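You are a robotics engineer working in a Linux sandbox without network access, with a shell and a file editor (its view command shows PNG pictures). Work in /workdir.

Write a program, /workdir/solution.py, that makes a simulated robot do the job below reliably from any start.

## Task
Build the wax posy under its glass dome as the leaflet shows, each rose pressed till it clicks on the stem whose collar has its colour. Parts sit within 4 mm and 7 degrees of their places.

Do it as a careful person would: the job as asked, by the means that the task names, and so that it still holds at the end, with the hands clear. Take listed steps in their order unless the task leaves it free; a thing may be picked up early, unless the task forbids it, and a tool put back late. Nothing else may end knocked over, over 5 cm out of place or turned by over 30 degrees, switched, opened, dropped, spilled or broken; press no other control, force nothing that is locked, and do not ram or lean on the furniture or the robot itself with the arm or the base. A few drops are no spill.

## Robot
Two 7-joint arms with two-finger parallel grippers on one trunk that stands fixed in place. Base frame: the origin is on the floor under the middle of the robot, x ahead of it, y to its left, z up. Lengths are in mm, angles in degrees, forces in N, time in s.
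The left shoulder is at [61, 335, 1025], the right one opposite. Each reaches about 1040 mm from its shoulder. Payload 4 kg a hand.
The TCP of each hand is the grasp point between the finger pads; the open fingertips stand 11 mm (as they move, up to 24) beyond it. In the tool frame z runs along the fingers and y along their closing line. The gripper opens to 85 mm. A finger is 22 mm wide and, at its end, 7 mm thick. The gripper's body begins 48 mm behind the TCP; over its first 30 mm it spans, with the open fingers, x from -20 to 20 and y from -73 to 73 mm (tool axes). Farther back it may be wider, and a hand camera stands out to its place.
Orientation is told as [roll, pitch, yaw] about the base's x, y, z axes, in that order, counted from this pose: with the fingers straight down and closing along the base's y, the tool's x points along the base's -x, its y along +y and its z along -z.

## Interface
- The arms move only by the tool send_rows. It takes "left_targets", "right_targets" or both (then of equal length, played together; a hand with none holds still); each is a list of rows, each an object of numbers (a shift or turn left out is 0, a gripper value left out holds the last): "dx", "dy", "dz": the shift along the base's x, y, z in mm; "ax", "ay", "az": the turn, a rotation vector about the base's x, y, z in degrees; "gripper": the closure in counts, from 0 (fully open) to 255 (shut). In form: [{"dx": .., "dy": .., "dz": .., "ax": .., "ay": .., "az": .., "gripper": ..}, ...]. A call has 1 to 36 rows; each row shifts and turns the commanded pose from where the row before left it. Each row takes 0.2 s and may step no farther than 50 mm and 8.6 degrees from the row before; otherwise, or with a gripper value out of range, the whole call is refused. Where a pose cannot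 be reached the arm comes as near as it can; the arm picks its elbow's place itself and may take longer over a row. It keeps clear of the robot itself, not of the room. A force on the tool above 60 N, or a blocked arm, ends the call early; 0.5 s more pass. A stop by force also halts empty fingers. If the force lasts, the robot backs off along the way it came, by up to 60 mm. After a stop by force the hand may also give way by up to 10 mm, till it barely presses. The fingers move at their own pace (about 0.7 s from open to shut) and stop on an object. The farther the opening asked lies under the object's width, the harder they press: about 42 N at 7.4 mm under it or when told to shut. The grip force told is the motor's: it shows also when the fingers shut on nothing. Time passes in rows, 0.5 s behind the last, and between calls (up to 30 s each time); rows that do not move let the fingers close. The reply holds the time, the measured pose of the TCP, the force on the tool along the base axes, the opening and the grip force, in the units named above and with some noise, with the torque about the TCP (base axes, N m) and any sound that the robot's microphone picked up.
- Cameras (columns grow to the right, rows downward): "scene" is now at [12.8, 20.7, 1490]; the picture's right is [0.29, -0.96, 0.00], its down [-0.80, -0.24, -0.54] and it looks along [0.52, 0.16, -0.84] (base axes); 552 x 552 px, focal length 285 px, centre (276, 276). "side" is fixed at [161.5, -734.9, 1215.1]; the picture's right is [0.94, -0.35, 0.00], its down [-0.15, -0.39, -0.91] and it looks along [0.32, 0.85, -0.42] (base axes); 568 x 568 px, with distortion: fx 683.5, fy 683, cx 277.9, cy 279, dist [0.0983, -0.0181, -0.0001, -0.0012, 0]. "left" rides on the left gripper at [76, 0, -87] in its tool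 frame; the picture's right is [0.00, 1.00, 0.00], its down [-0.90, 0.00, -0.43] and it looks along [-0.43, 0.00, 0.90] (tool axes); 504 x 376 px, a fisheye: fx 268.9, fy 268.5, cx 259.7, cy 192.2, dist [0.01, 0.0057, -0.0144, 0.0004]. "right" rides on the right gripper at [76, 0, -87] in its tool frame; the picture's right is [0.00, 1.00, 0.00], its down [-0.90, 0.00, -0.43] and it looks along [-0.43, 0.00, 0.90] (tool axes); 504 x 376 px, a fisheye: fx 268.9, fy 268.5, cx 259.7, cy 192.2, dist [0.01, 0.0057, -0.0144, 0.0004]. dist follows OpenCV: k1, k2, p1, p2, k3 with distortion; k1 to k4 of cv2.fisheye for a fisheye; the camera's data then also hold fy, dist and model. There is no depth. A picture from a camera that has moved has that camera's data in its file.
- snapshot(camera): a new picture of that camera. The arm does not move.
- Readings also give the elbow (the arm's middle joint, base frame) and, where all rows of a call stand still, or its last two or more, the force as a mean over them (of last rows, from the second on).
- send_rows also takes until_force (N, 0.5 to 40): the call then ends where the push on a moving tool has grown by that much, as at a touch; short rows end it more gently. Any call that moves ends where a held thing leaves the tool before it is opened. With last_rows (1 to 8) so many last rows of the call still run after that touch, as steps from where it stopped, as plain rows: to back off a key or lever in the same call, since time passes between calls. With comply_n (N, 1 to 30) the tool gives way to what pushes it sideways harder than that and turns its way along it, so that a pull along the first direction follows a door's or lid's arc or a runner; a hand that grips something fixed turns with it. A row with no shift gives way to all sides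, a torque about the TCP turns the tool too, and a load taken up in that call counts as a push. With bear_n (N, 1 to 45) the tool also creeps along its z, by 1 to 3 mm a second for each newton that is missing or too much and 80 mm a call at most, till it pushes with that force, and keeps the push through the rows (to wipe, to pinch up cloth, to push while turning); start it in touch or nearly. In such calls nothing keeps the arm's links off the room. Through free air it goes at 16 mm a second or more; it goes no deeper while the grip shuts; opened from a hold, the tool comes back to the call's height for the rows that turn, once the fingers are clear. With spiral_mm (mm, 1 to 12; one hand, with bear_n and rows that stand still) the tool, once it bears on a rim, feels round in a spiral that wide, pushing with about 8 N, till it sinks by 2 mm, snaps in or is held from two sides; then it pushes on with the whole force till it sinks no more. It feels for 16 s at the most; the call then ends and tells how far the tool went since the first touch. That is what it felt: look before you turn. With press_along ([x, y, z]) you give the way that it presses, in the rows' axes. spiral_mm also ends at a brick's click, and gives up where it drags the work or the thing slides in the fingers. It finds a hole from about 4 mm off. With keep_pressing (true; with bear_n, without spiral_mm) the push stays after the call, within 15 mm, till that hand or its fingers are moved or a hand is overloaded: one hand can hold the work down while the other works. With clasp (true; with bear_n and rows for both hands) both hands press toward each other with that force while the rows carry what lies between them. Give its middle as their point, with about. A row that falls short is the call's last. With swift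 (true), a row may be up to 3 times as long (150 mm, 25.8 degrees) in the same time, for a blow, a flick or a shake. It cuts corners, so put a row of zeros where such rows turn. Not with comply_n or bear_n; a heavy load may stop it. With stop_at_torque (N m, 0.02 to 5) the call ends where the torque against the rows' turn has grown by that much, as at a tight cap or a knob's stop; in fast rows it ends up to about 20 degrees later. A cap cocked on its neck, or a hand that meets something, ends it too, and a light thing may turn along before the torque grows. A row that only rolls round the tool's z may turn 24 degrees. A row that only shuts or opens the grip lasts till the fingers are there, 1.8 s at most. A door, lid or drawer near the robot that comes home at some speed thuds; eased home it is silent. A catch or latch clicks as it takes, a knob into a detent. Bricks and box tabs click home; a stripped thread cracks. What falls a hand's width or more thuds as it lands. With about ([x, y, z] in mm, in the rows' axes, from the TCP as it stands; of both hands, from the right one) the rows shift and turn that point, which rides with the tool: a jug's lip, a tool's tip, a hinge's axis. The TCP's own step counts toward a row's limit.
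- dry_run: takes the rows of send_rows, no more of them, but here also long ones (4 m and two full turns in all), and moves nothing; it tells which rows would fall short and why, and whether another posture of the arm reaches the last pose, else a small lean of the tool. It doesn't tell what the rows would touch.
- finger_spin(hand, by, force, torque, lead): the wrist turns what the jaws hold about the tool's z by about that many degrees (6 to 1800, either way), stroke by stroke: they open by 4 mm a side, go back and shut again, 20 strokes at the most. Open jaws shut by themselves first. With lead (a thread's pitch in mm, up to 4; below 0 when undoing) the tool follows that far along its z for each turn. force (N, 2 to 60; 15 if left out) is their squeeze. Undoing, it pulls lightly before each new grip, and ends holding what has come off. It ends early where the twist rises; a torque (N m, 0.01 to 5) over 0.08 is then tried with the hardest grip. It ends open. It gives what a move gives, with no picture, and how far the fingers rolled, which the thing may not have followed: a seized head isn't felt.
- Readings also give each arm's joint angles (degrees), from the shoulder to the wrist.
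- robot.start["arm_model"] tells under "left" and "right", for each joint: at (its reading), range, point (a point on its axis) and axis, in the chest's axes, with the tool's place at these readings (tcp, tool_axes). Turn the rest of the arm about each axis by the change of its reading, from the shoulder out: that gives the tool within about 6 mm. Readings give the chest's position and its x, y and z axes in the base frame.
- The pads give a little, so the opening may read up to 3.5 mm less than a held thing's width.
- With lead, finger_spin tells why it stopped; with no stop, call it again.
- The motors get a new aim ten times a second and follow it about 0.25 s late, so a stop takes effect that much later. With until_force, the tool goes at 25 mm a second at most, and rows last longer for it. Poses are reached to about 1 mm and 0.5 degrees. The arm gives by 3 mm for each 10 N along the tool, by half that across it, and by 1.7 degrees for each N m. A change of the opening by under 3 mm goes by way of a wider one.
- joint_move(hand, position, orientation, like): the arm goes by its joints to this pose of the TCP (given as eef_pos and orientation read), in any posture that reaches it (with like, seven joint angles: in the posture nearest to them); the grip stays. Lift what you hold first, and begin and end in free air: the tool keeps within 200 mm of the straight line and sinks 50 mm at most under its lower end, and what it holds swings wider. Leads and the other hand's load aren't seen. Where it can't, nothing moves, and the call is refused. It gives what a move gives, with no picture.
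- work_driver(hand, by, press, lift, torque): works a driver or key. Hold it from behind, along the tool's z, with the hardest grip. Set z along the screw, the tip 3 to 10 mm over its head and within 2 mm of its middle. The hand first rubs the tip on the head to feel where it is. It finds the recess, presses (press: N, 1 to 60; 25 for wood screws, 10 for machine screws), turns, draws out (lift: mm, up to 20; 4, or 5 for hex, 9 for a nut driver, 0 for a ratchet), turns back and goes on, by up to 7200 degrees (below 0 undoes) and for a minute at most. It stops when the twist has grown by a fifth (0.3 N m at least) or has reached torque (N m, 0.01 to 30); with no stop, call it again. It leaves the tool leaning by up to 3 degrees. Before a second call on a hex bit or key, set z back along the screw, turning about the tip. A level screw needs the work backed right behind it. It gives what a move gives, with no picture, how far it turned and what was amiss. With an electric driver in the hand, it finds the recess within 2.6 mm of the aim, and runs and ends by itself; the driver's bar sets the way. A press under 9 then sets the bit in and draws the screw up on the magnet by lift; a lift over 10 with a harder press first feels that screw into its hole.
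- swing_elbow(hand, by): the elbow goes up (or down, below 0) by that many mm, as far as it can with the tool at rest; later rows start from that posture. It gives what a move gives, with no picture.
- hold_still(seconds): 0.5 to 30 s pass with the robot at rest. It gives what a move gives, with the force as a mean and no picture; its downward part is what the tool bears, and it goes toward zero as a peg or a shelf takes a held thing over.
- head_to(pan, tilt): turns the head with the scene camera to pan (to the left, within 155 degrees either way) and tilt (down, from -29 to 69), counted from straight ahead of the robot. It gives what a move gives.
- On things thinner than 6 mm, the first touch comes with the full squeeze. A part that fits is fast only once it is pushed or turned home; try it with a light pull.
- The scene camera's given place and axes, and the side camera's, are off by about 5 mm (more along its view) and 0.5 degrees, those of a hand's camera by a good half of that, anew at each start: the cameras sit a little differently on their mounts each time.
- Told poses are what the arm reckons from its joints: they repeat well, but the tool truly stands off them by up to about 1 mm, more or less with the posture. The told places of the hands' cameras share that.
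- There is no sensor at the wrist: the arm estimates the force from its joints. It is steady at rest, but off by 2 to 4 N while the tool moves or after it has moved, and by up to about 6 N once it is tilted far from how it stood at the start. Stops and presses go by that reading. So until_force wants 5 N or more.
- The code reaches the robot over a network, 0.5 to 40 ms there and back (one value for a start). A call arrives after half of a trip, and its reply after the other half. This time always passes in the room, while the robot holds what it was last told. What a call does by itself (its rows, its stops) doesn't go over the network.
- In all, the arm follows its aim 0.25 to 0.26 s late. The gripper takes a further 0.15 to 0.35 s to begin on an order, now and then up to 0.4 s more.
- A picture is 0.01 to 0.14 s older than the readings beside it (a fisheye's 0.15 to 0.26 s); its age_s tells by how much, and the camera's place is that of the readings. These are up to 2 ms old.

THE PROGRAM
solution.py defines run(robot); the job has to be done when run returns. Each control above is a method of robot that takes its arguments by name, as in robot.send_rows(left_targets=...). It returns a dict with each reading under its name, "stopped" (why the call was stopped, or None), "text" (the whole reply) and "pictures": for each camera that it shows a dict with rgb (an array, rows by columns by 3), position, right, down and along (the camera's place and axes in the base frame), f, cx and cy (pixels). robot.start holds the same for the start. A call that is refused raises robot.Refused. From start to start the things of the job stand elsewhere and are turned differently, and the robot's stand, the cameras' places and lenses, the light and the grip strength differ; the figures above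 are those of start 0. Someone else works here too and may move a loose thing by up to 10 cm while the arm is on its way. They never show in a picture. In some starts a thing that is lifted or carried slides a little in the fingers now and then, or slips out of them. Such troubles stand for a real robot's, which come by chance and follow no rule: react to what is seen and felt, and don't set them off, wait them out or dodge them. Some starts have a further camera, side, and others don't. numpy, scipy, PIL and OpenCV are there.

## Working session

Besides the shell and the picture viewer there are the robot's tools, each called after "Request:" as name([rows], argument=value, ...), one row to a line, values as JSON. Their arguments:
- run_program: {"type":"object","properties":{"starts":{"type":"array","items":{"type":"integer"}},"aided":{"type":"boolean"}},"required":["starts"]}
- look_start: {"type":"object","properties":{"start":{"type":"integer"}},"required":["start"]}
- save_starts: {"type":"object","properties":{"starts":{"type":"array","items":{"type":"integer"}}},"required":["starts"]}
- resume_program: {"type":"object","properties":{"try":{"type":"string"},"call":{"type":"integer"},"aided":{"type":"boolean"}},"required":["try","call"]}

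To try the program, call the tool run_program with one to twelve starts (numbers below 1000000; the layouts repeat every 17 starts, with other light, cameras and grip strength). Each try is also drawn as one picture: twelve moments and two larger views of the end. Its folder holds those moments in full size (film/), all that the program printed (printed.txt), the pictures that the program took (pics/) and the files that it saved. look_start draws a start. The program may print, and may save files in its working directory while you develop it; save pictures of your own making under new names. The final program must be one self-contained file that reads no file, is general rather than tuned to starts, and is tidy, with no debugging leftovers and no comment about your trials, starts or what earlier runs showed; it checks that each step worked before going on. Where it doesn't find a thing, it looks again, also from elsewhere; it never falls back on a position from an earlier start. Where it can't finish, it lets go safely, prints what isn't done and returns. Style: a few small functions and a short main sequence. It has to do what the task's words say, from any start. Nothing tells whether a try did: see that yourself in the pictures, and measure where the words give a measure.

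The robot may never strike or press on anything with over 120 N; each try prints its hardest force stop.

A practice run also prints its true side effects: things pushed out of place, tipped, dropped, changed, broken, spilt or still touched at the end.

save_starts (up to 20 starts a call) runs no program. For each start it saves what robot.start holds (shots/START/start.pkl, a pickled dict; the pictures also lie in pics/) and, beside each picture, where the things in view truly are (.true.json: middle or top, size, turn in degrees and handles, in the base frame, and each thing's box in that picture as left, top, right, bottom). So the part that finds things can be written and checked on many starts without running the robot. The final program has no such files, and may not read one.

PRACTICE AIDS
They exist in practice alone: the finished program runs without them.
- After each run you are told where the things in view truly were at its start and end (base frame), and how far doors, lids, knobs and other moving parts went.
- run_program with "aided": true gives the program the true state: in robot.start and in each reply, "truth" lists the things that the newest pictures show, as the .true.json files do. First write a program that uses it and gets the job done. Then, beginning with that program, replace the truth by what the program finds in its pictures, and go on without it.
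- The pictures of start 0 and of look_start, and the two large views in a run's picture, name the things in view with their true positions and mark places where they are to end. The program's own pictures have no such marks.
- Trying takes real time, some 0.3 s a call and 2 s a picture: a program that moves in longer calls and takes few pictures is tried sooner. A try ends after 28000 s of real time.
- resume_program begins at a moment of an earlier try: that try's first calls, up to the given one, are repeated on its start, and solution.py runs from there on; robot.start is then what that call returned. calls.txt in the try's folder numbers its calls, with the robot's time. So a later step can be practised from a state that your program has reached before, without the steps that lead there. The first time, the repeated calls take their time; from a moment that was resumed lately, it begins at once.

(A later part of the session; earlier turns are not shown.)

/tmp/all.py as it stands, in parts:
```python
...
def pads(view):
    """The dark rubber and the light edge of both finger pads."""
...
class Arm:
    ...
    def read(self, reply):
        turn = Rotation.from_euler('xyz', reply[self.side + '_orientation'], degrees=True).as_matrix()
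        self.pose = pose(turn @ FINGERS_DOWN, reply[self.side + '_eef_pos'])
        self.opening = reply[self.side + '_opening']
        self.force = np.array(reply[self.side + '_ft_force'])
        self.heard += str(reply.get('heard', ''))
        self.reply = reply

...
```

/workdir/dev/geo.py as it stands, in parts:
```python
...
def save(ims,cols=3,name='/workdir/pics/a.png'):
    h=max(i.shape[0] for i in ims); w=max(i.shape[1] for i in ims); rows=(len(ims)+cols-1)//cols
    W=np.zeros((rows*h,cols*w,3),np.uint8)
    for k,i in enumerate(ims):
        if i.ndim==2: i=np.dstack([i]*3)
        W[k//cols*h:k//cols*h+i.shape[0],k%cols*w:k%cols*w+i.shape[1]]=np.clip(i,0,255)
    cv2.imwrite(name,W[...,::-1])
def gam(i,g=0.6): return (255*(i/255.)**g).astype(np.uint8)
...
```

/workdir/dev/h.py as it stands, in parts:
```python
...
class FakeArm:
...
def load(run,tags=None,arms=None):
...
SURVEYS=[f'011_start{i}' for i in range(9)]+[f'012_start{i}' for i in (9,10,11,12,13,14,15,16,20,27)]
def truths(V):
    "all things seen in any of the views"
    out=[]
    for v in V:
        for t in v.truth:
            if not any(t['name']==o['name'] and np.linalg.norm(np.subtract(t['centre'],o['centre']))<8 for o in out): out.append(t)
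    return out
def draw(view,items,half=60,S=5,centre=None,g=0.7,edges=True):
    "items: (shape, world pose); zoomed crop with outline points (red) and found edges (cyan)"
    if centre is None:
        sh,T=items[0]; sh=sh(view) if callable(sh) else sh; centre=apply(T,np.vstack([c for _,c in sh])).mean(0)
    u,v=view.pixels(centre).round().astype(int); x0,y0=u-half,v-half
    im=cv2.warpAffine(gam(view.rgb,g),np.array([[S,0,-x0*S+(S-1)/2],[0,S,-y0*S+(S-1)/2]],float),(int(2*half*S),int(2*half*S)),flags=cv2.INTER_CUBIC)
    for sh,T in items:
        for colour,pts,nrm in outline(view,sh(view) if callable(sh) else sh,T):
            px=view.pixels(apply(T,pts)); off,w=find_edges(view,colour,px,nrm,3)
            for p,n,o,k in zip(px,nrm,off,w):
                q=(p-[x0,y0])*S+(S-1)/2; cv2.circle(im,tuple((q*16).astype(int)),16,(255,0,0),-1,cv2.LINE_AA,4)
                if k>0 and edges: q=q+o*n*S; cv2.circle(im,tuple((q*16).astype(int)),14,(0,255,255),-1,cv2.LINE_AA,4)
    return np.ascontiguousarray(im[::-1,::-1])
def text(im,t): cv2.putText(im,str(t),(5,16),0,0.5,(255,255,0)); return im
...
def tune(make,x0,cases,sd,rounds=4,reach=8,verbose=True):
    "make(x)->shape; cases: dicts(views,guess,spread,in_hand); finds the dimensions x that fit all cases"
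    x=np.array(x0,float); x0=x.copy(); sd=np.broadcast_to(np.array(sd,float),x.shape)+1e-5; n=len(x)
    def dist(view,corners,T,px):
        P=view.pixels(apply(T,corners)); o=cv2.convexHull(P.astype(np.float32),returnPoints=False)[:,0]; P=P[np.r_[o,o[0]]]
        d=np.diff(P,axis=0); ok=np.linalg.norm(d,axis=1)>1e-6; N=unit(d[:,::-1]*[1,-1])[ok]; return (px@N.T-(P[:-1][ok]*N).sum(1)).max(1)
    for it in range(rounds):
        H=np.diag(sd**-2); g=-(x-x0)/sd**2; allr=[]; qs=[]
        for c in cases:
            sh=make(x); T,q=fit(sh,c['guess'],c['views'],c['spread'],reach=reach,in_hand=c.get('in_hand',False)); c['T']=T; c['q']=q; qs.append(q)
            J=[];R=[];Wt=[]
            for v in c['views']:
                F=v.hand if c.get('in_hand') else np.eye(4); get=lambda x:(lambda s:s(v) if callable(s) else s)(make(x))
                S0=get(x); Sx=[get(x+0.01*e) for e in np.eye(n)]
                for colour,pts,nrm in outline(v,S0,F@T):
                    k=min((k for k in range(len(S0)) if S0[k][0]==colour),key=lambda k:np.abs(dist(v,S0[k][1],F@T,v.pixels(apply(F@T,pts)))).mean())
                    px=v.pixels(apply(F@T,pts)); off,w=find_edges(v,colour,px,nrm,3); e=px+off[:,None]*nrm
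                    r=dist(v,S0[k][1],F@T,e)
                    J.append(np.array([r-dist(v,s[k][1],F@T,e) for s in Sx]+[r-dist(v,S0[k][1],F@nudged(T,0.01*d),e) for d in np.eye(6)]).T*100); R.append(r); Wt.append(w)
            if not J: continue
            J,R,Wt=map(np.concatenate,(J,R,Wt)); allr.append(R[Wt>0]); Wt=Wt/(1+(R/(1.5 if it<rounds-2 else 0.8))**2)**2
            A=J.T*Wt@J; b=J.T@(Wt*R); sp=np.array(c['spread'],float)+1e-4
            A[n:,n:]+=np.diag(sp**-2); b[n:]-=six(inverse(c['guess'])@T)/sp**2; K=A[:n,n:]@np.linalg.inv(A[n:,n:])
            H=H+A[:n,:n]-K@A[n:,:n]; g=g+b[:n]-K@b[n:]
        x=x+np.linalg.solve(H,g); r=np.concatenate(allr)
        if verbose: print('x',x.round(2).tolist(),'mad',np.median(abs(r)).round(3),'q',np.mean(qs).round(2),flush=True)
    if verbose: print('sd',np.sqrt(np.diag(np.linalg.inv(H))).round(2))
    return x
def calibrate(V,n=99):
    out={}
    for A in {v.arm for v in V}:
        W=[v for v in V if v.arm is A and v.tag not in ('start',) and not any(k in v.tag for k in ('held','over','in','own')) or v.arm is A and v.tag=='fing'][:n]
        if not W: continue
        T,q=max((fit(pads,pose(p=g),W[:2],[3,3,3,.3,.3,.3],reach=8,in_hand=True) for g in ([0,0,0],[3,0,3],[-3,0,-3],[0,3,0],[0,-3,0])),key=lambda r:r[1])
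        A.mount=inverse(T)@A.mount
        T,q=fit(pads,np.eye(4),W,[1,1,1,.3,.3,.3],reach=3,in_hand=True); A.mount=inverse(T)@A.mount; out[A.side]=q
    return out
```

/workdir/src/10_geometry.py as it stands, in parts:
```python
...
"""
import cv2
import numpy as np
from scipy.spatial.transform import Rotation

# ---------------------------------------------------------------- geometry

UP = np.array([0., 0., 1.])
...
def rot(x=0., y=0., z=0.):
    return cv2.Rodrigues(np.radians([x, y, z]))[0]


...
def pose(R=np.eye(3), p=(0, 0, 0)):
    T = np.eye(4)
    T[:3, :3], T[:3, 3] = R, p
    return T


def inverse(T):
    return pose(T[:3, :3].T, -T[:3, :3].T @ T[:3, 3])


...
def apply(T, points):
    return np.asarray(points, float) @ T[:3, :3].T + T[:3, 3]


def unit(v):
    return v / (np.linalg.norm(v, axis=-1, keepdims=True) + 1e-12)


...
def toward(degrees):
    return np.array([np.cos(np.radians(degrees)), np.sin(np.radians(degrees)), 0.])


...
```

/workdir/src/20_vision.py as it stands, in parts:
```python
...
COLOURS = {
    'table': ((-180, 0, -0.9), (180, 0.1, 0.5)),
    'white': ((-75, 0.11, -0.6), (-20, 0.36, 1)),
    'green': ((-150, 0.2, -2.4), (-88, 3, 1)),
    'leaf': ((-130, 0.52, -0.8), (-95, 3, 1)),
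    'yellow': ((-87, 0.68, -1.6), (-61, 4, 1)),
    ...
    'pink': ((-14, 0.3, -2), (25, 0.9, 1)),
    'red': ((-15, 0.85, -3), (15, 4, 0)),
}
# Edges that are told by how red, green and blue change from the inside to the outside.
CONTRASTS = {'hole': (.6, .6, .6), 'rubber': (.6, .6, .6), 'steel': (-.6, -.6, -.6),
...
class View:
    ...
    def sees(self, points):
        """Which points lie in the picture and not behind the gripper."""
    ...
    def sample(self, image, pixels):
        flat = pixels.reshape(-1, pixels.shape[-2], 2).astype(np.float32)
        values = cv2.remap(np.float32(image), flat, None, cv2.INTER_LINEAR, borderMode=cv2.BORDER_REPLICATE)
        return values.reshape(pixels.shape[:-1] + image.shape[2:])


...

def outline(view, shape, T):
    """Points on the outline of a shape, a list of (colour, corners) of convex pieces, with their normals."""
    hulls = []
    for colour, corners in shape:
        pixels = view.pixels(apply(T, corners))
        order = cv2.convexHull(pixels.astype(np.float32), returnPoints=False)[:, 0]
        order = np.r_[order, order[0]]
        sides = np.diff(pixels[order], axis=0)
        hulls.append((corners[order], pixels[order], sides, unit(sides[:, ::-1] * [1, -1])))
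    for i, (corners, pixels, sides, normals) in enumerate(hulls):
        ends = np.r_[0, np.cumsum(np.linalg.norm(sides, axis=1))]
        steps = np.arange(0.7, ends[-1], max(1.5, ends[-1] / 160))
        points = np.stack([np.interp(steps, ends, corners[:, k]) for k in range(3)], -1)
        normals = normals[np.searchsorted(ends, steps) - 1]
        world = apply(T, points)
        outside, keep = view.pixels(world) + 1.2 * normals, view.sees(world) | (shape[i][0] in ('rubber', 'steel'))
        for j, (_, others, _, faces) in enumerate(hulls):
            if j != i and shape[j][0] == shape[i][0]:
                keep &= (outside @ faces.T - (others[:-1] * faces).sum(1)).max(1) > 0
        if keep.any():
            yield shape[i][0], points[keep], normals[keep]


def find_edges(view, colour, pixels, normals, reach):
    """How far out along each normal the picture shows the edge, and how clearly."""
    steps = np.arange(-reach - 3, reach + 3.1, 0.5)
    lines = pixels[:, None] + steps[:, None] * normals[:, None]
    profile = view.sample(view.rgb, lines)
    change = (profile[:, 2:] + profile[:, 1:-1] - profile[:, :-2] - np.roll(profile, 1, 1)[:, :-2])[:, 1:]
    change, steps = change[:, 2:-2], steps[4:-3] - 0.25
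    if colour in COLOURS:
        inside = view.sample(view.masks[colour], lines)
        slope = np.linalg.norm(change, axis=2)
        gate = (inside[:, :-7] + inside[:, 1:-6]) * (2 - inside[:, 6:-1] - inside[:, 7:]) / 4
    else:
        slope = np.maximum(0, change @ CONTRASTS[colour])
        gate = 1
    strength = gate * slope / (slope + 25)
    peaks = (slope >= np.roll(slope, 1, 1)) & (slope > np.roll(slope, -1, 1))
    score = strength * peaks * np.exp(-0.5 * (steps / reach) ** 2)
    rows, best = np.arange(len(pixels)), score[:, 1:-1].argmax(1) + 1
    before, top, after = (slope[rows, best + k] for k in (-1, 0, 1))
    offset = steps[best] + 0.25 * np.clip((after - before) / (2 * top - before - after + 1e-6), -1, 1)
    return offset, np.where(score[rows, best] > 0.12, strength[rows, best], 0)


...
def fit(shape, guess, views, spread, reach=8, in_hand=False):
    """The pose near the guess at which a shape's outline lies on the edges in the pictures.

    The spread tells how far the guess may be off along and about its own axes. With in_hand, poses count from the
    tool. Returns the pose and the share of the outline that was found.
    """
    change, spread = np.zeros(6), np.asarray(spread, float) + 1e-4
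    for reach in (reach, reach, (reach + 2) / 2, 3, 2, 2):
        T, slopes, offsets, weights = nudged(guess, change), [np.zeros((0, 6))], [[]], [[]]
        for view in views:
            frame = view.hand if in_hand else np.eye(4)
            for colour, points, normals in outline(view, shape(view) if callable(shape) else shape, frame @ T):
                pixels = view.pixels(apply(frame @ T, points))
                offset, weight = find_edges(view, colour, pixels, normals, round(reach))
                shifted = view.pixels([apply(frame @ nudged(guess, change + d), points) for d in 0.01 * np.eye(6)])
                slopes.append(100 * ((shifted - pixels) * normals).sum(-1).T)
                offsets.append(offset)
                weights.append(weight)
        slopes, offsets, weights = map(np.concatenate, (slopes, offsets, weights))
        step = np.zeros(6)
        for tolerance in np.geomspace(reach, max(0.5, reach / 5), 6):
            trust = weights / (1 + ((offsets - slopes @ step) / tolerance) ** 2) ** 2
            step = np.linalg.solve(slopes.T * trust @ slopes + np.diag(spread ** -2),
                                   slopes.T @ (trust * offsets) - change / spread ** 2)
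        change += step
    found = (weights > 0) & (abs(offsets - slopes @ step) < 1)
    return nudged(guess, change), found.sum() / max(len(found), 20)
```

View /workdir/pics/a.png

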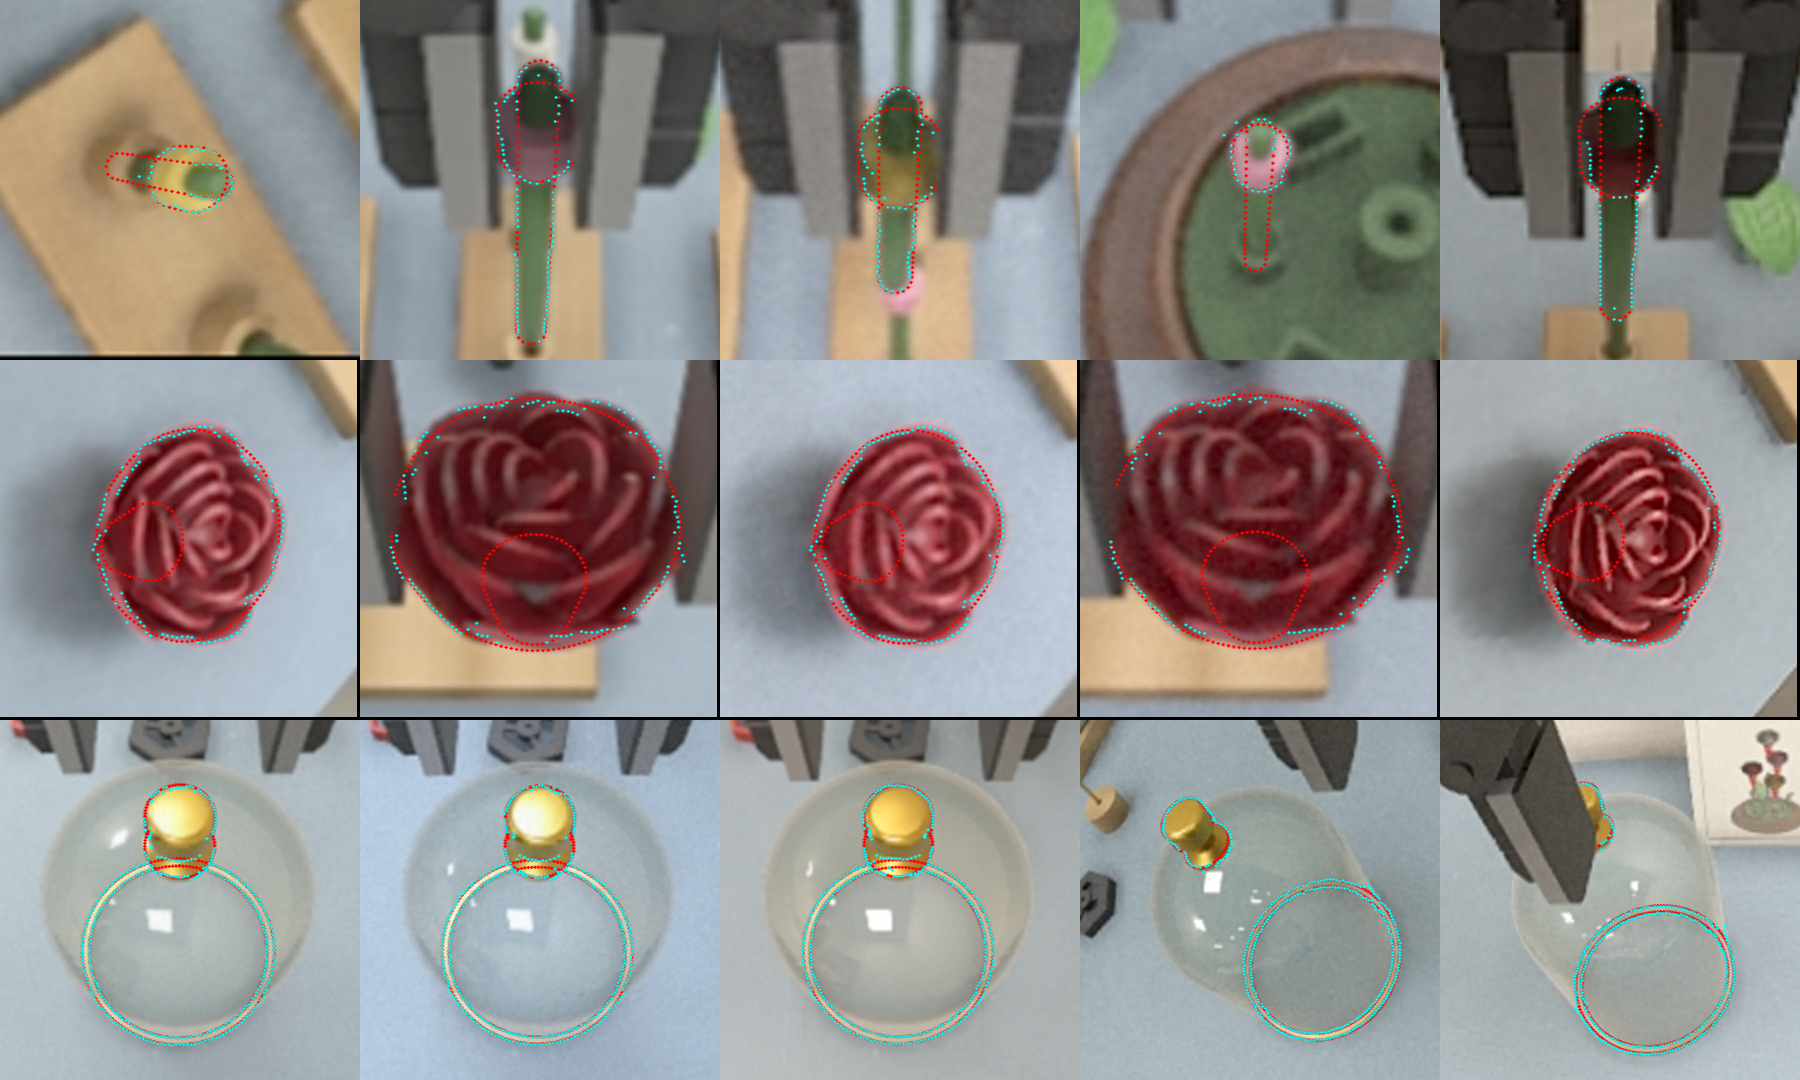

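```bash
cd /workdir; cat > src/15_shapes.py <<'E'
# ---------------------------------------------------------------- shapes
# A shape is a list of convex pieces. A part's origin is the middle of its foot and z is its upright axis.

Piece = namedtuple('Piece', 'colour corners rough', defaults=[1])


def box(x, y, z):
    return np.array([(a, b, c) for a in x for b in y for c in z], float)


def lathe(*profile, count=48):
    """Points on circles given as (radius, height)."""
    circle = np.array([toward(a) for a in np.linspace(0, 360, count, endpoint=False)])
    return np.vstack([radius * circle + z * UP for radius, z in profile])


def mirrored(points, axis):
    return points * (1 - 2 * np.eye(3)[axis])


def fingertip(opening):
    return np.sqrt(57.5 ** 2 - (opening / 2 - 5.6) ** 2) - 33


def finger_boxes(opening):
    """Lower and upper corners, in the tool's frame, of boxes that hold the fingers, their links and the palm."""
    y, z = opening / 2, fingertip(opening)
    one = np.array([[(-11, y, z - 38), (11, y + 7, z)], [(-8, y + 7, z - 38), (8, y + 14, z - 6)],
                    [(-19.5, y + 2, z - 66), (19.5, y + 32, z - 33)],
                    [(-19.5, min(y, 12), -100), (19.5, 60 + 0.15 * opening, z - 50)]])
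    return np.vstack([one, np.sort(mirrored(one, 1), axis=1), [[(-20, -38, -100), (20, 38, -46)]]])


def pad_shape(view):
    """The dark rubber and the light edge of both finger pads."""
    edge = np.array([(11, 0, -37.7)] + [(5.6, 0, -5.4) + 5.4 * toward(a)[[0, 2, 1]] for a in range(0, 91, 15)])
    face = np.vstack([edge, mirrored(edge, 0)])
    at = np.array([0, view.opening / 2 + 0.15, fingertip(view.opening)])
    one = [Piece('rubber', np.vstack([face, face + [0, 1.35, 0]]) + at),
           Piece('steel', box([11], [1.35, 6.6], [-37.7, -18]) + at)]
    return one + [Piece(piece.colour, mirrored(piece.corners, 1)) for piece in one]


def holder_shape(seated):
    shape = [Piece('green', lathe((46, 5 * seated), (46, 5), count=72)),
             Piece('green', lathe((8, 5), (8, 32), count=24)), Piece('hole', lathe((2.6, 29.9), count=24))]
    for turn in (0, 120, 240):
        socket, slot = SOCKET_CIRCLE * toward(turn), pose(rot(z=turn + 60), SLOT_CIRCLE * toward(turn + 60))
        shape += [Piece('green', lathe((6.3, 5), (6.3, 19.2), count=24) + socket),
                  Piece('hole', lathe((2.6, 17.9), count=24) + socket),
                  Piece('green', apply(slot, box([-5.9, 5.9], [-9.5, 9.5], [5, 16.7]))),
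                  Piece('hole', apply(slot, box([-3.5, 3.5], [-7.4, 7.4], [17])))]
    return shape


def leaf_shape():
    """The blade bends toward +y."""
    edge = np.array([(8.4, -0.6, 22), (10.1, -0.3, 26), (11.5, 1.1, 30), (11.8, 2.9, 34), (10.9, 5.2, 38),
                     (8.7, 7.9, 41.5), (5.5, 11.2, 44.5), (0, 14.9, 47.4)])
    rib = edge * [0, 1, 1] - edge[:, :1] * [0, 0.25, 0]
    return [Piece('green', box([-6, 6], [-2.1, 2.1], [0, 13])),
            Piece('green', box([-7.6, 7.6], [-2.7, 2.7], [12.7, 22.3])),
            Piece('green', np.vstack([edge, mirrored(edge, 0), rib]))]


def stem_shape(colour, length):
    collar = lathe((2.4, -18.8), (4.9, -14.8), (4.9, -8), count=24) + length * UP
    return [Piece('green', lathe((1.8, 0), (2.4, 1), (2.4, length - 1), (1.8, length), count=16)),
            Piece(WAX[colour], collar)]


def rose_shape(colour):
    return [Piece('green', lathe((5.8, 0), (7.7, 10), count=24)),
            Piece(WAX[colour], lathe((7.7, 10), (15, 15), (17.9, 20), (19.3, 25), (17.6, 29), (9, 33.5)), 3)]


BASE_SHAPE = [Piece('walnut', lathe((71.7, 2.2), (71.7, 9), (63.5, 18), (52, 27), count=96))]
DOME_SHAPE = [Piece('yellow', lathe((10.7, 171), (10.7, 181.5), (8.5, 183.5), count=24)),
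              Piece('yellow', lathe((11.9, 159), (6, 162), count=24)),
              Piece('gilt', lathe((58.7, 1), (58.7, 6), count=72)), Piece('within gilt', lathe((54.5, 3.5), count=72))]


E
python - <<'E'
s=open('src/10_geometry.py').read()
s=s.replace('import cv2\n','from collections import namedtuple\n\nimport cv2\n')
s=s.replace('# ---------------------------------------------------------------- geometry','''# ---------------------------------------------------------------- the kit, as the leaflet shows it

# For each colour: the stem's length and the heading of its socket seen from above (None is the middle one).
STEMS = {'yellow': (42, 240), 'red': (55, 120), 'pink': (68, 0), 'white': (97, None)}
SLOTS = (60, 180, 300)
SOCKET_CIRCLE, SLOT_CIRCLE = 29.1, 32.1
WAX = {'yellow': 'yellow', 'red': 'rosy', 'pink': 'rosy', 'white': 'white'}

# ---------------------------------------------------------------- geometry''')
open('src/10_geometry.py','w').write(s)
s=open('src/20_vision.py').read()
s=s.replace("""    'red': ((-15, 0.85, -3), (15, 4, 0)),
""","""    'red': ((-15, 0.85, -3), (15, 4, 0)),
    'rosy': ((-17, 0.3, -3), (25, 4, 1)),
""")
i=s.index("def outline"); j=s.index("def find_edges")
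s=s[:i]+'''def outline(view, shape, T):
    """For each piece of a shape, the points on its outline that are in sight, and their normals in the picture."""
    hulls = []
    for piece in shape:
        pixels = view.pixels(apply(T, piece.corners))
        order = cv2.convexHull(pixels.astype(np.float32), returnPoints=False)[:, 0]
        order = np.r_[order, order[0]]
        sides = np.diff(pixels[order], axis=0)
        hulls.append((piece, piece.corners[order], pixels[order], sides, unit(sides[:, ::-1] * [1, -1])))
    eye = apply(inverse(T), view.eye[:3, 3])
    for piece, corners, _, sides, normals in hulls:
        ends = np.r_[0, np.cumsum(np.linalg.norm(sides, axis=1))]
        steps = np.arange(0, ends[-1], max(1.5, ends[-1] / 160))[1:]
        points = np.stack([np.interp(steps, ends, corners[:, k]) for k in range(3)], -1)
        normals = normals[np.searchsorted(ends, steps) - 1]
        outside = view.pixels(apply(T, points)) + 1.2 * normals
        keep = view.sees(apply(T, points)) | (piece.colour in ('rubber', 'steel'))
        for other, _, pixels, _, faces in hulls:
            if other is not piece and other.colour in COLOURS and piece.colour in COLOURS:
                before = np.linalg.norm(points - eye, axis=1) < np.linalg.norm(other.corners.mean(0) - eye) - 3
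                beside = (outside @ faces.T - (pixels[:-1] * faces).sum(1)).max(1) > 0
                keep &= beside | before & (other.colour != piece.colour)
        if keep.any():
            yield piece, points[keep], normals[keep]


'''+s[j:]
s=s.replace("for colour, points, normals in outline(view,","for piece, points, normals in outline(view,")
s=s.replace("find_edges(view, colour, pixels, normals, round(reach))","find_edges(view, piece.colour, pixels, normals, round(reach) + piece.rough - 1)")
s=s.replace("slopes.append(100 * ((shifted - pixels) * normals).sum(-1).T)","slopes.append(100 * ((shifted - pixels) * normals).sum(-1).T / piece.rough)")
s=s.replace("offsets.append(offset)","offsets.append(offset / piece.rough)")
open('src/20_vision.py','w').write(s)
s=open('dev/h.py').read()
s=s.replace("for colour,pts,nrm in outline(view,sh(view) if callable(sh) else sh,T):\n","for piece,pts,nrm in outline(view,sh(view) if callable(sh) else sh,T):\n            colour=piece.colour\n")
s=s.replace("for colour,pts,nrm in outline(v,S0,F@T):\n                    k=min((k for k in range(len(S0)) if S0[k][0]==colour),key=lambda k:np.abs(dist(v,S0[k][1],F@T,v.pixels(apply(F@T,pts)))).mean())","for piece,pts,nrm in outline(v,S0,F@T):\n                    colour=piece.colour; k=[p is piece for p in S0].index(True)")
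s=s.replace("[c for _,c in sh]","[p.corners for p in sh]").replace("fit(pads,","fit(pad_shape,")
open('dev/h.py','w').write(s)
E
cat > /tmp/a.py <<'E'
exec(open('/workdir/dev/h.py').read())
ims=[]
for r in ('011_start3','011_start6','011_start7','011_start8','012_start9','012_start13'):
    V=load(r); calibrate(V); TT=truths(V); b=np.array([t for t in TT if 'walnut' in t['name']][0]['centre']); V=V[2:]
    P=np.stack(np.meshgrid(b[0]+np.arange(300,-260,-3.),b[1]+np.arange(660,-420,-3.),[740.],indexing='ij'),-1)[:,:,0]
    t=time.time(); S=np.array([v.sees(P) for v in V]); px=[v.pixels(P) for v in V]
    tab=np.array([v.sample(v.masks['table'],p) for v,p in zip(V,px)])*S
    Pw=P+[0,0,9]; Sw=np.array([v.sees(Pw) for v in V]); wood=np.array([v.sample(v.masks['wood'],v.pixels(Pw)) for v in V])*Sw
    print(time.time()-t)
    im=np.dstack([255*wood.sum(0)/np.maximum(Sw.sum(0),1),255*tab.sum(0)/np.maximum(S.sum(0),1),np.where(S.sum(0)==0,100,255*(tab.max(0)>0.5))]).astype(np.uint8)
    ims.append(text(cv2.resize(im,None,fx=2.6,fy=2.6,interpolation=cv2.INTER_NEAREST),r))
    print([(t['name'],t['size']) for t in TT if 'rest' in t['name']]) if r=='011_start3' else 0
save(ims,2)
E
time python /tmp/a.py
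```

```text
1.3554878234863281
[('rose rest', [110.0, 110.0, 18.0]), ('stem rest', [160.0, 40.0, 24.0]), ('leaf rest', [140.0, 40.0, 21.0])]
1.3424036502838135
1.3304839134216309
1.3058607578277588
1.275773048400879
1.2803473472595215
real	0m13.117s
user	0m12.896s
sys	0m0.174s
```

View /workdir/pics/a.png

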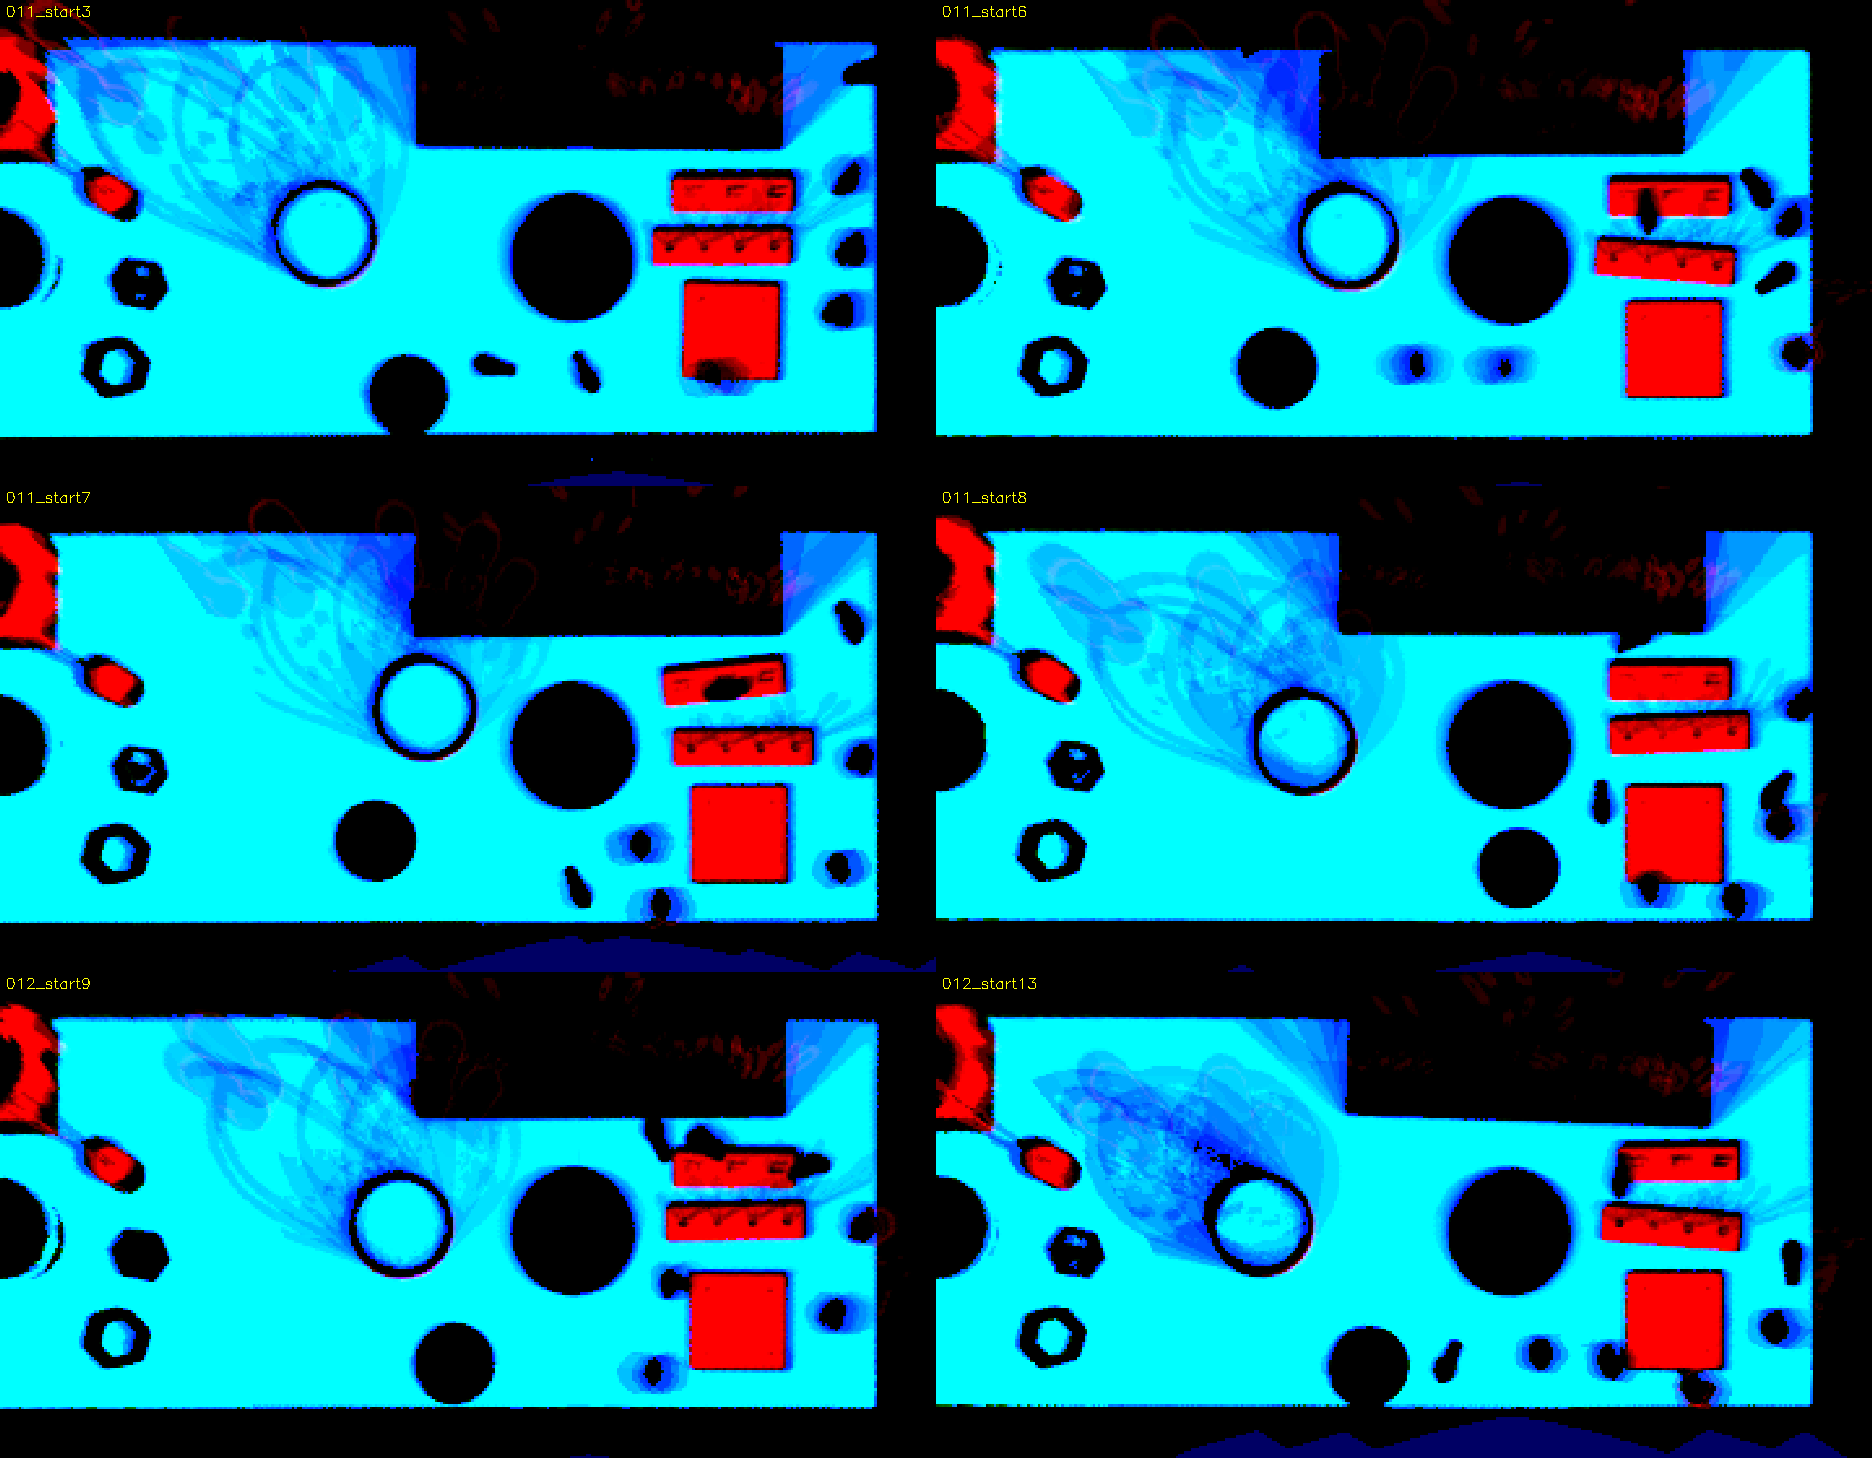

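```bash
cd /workdir; cat > /tmp/a.py <<'E'
exec(open('/workdir/dev/h.py').read())
ims=[]
def crop(v,P,S=4,w=380,h=330):
    u,y=v.pixels(np.array(P,float)); return cv2.warpAffine(gam(v.rgb,.8),np.array([[-S,0,u*S+w/2],[0,-S,y*S+h/2]]),(w,h),flags=cv2.INTER_CUBIC)
for r in SURVEYS[:17]:
    V=load(r); TT=truths(V)
    for t in TT:
        if 'wax leaf' in t['name'] and (t['tilt'] not in (72,73,74) or t['centre'][2]!=743 or r=='011_start8' and t['centre'][1]<-0 and t['centre'][0]>[b for b in TT if 'walnut' in b['name']][0]['centre'][0]+60) or 'wax rose' in t['name'] and t['tilt']>3:
            print(r,t['name'],t['centre'],t['yaw'],t['tilt'],t['foot_top_z'])
            W=sorted([v for v in V[2:] if v.sees(np.array([t['centre']]))[0]],key=lambda v:np.linalg.norm(v.eye[:3,3]-t['centre']))
            if 'leaf' in t['name']: ims+=[text(crop(w,t['centre']),r) for w in (W[0],W[2])]
save(ims,5)
E
time python /tmp/a.py
```

```text
011_start3 wax leaf [809.0, -286.0, 740.0] -174.0 79 [726.0, 754.0]
011_start6 wax leaf [509.0, -108.0, 748.0] 95.0 85 [736.0, 759.0]
011_start7 wax leaf [514.0, -75.0, 755.0] 12.0 81 [737.0, 774.0]
011_start8 wax leaf [618.0, -95.0, 752.0] 35.0 88 [736.0, 768.0]
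012_start9 wax leaf [651.0, -100.0, 748.0] -28.0 85 [736.0, 759.0]
012_start9 wax leaf [623.0, -220.0, 747.0] 17.0 60 [727.0, 768.0]
012_start9 white wax rose [490.0, -68.0, 754.0] 39.0 57 [722.0, 786.0]
012_start12 yellow wax rose [285.0, -120.0, 755.0] 161.0 62 [726.0, 783.0]
012_start13 wax leaf [515.0, -128.0, 748.0] 86.0 84 [736.0, 760.0]
012_start16 pink wax rose [328.0, -89.0, 755.0] 21.0 59 [726.0, 783.0]
real	0m2.046s
user	0m2.029s
sys	0m0.182s
```

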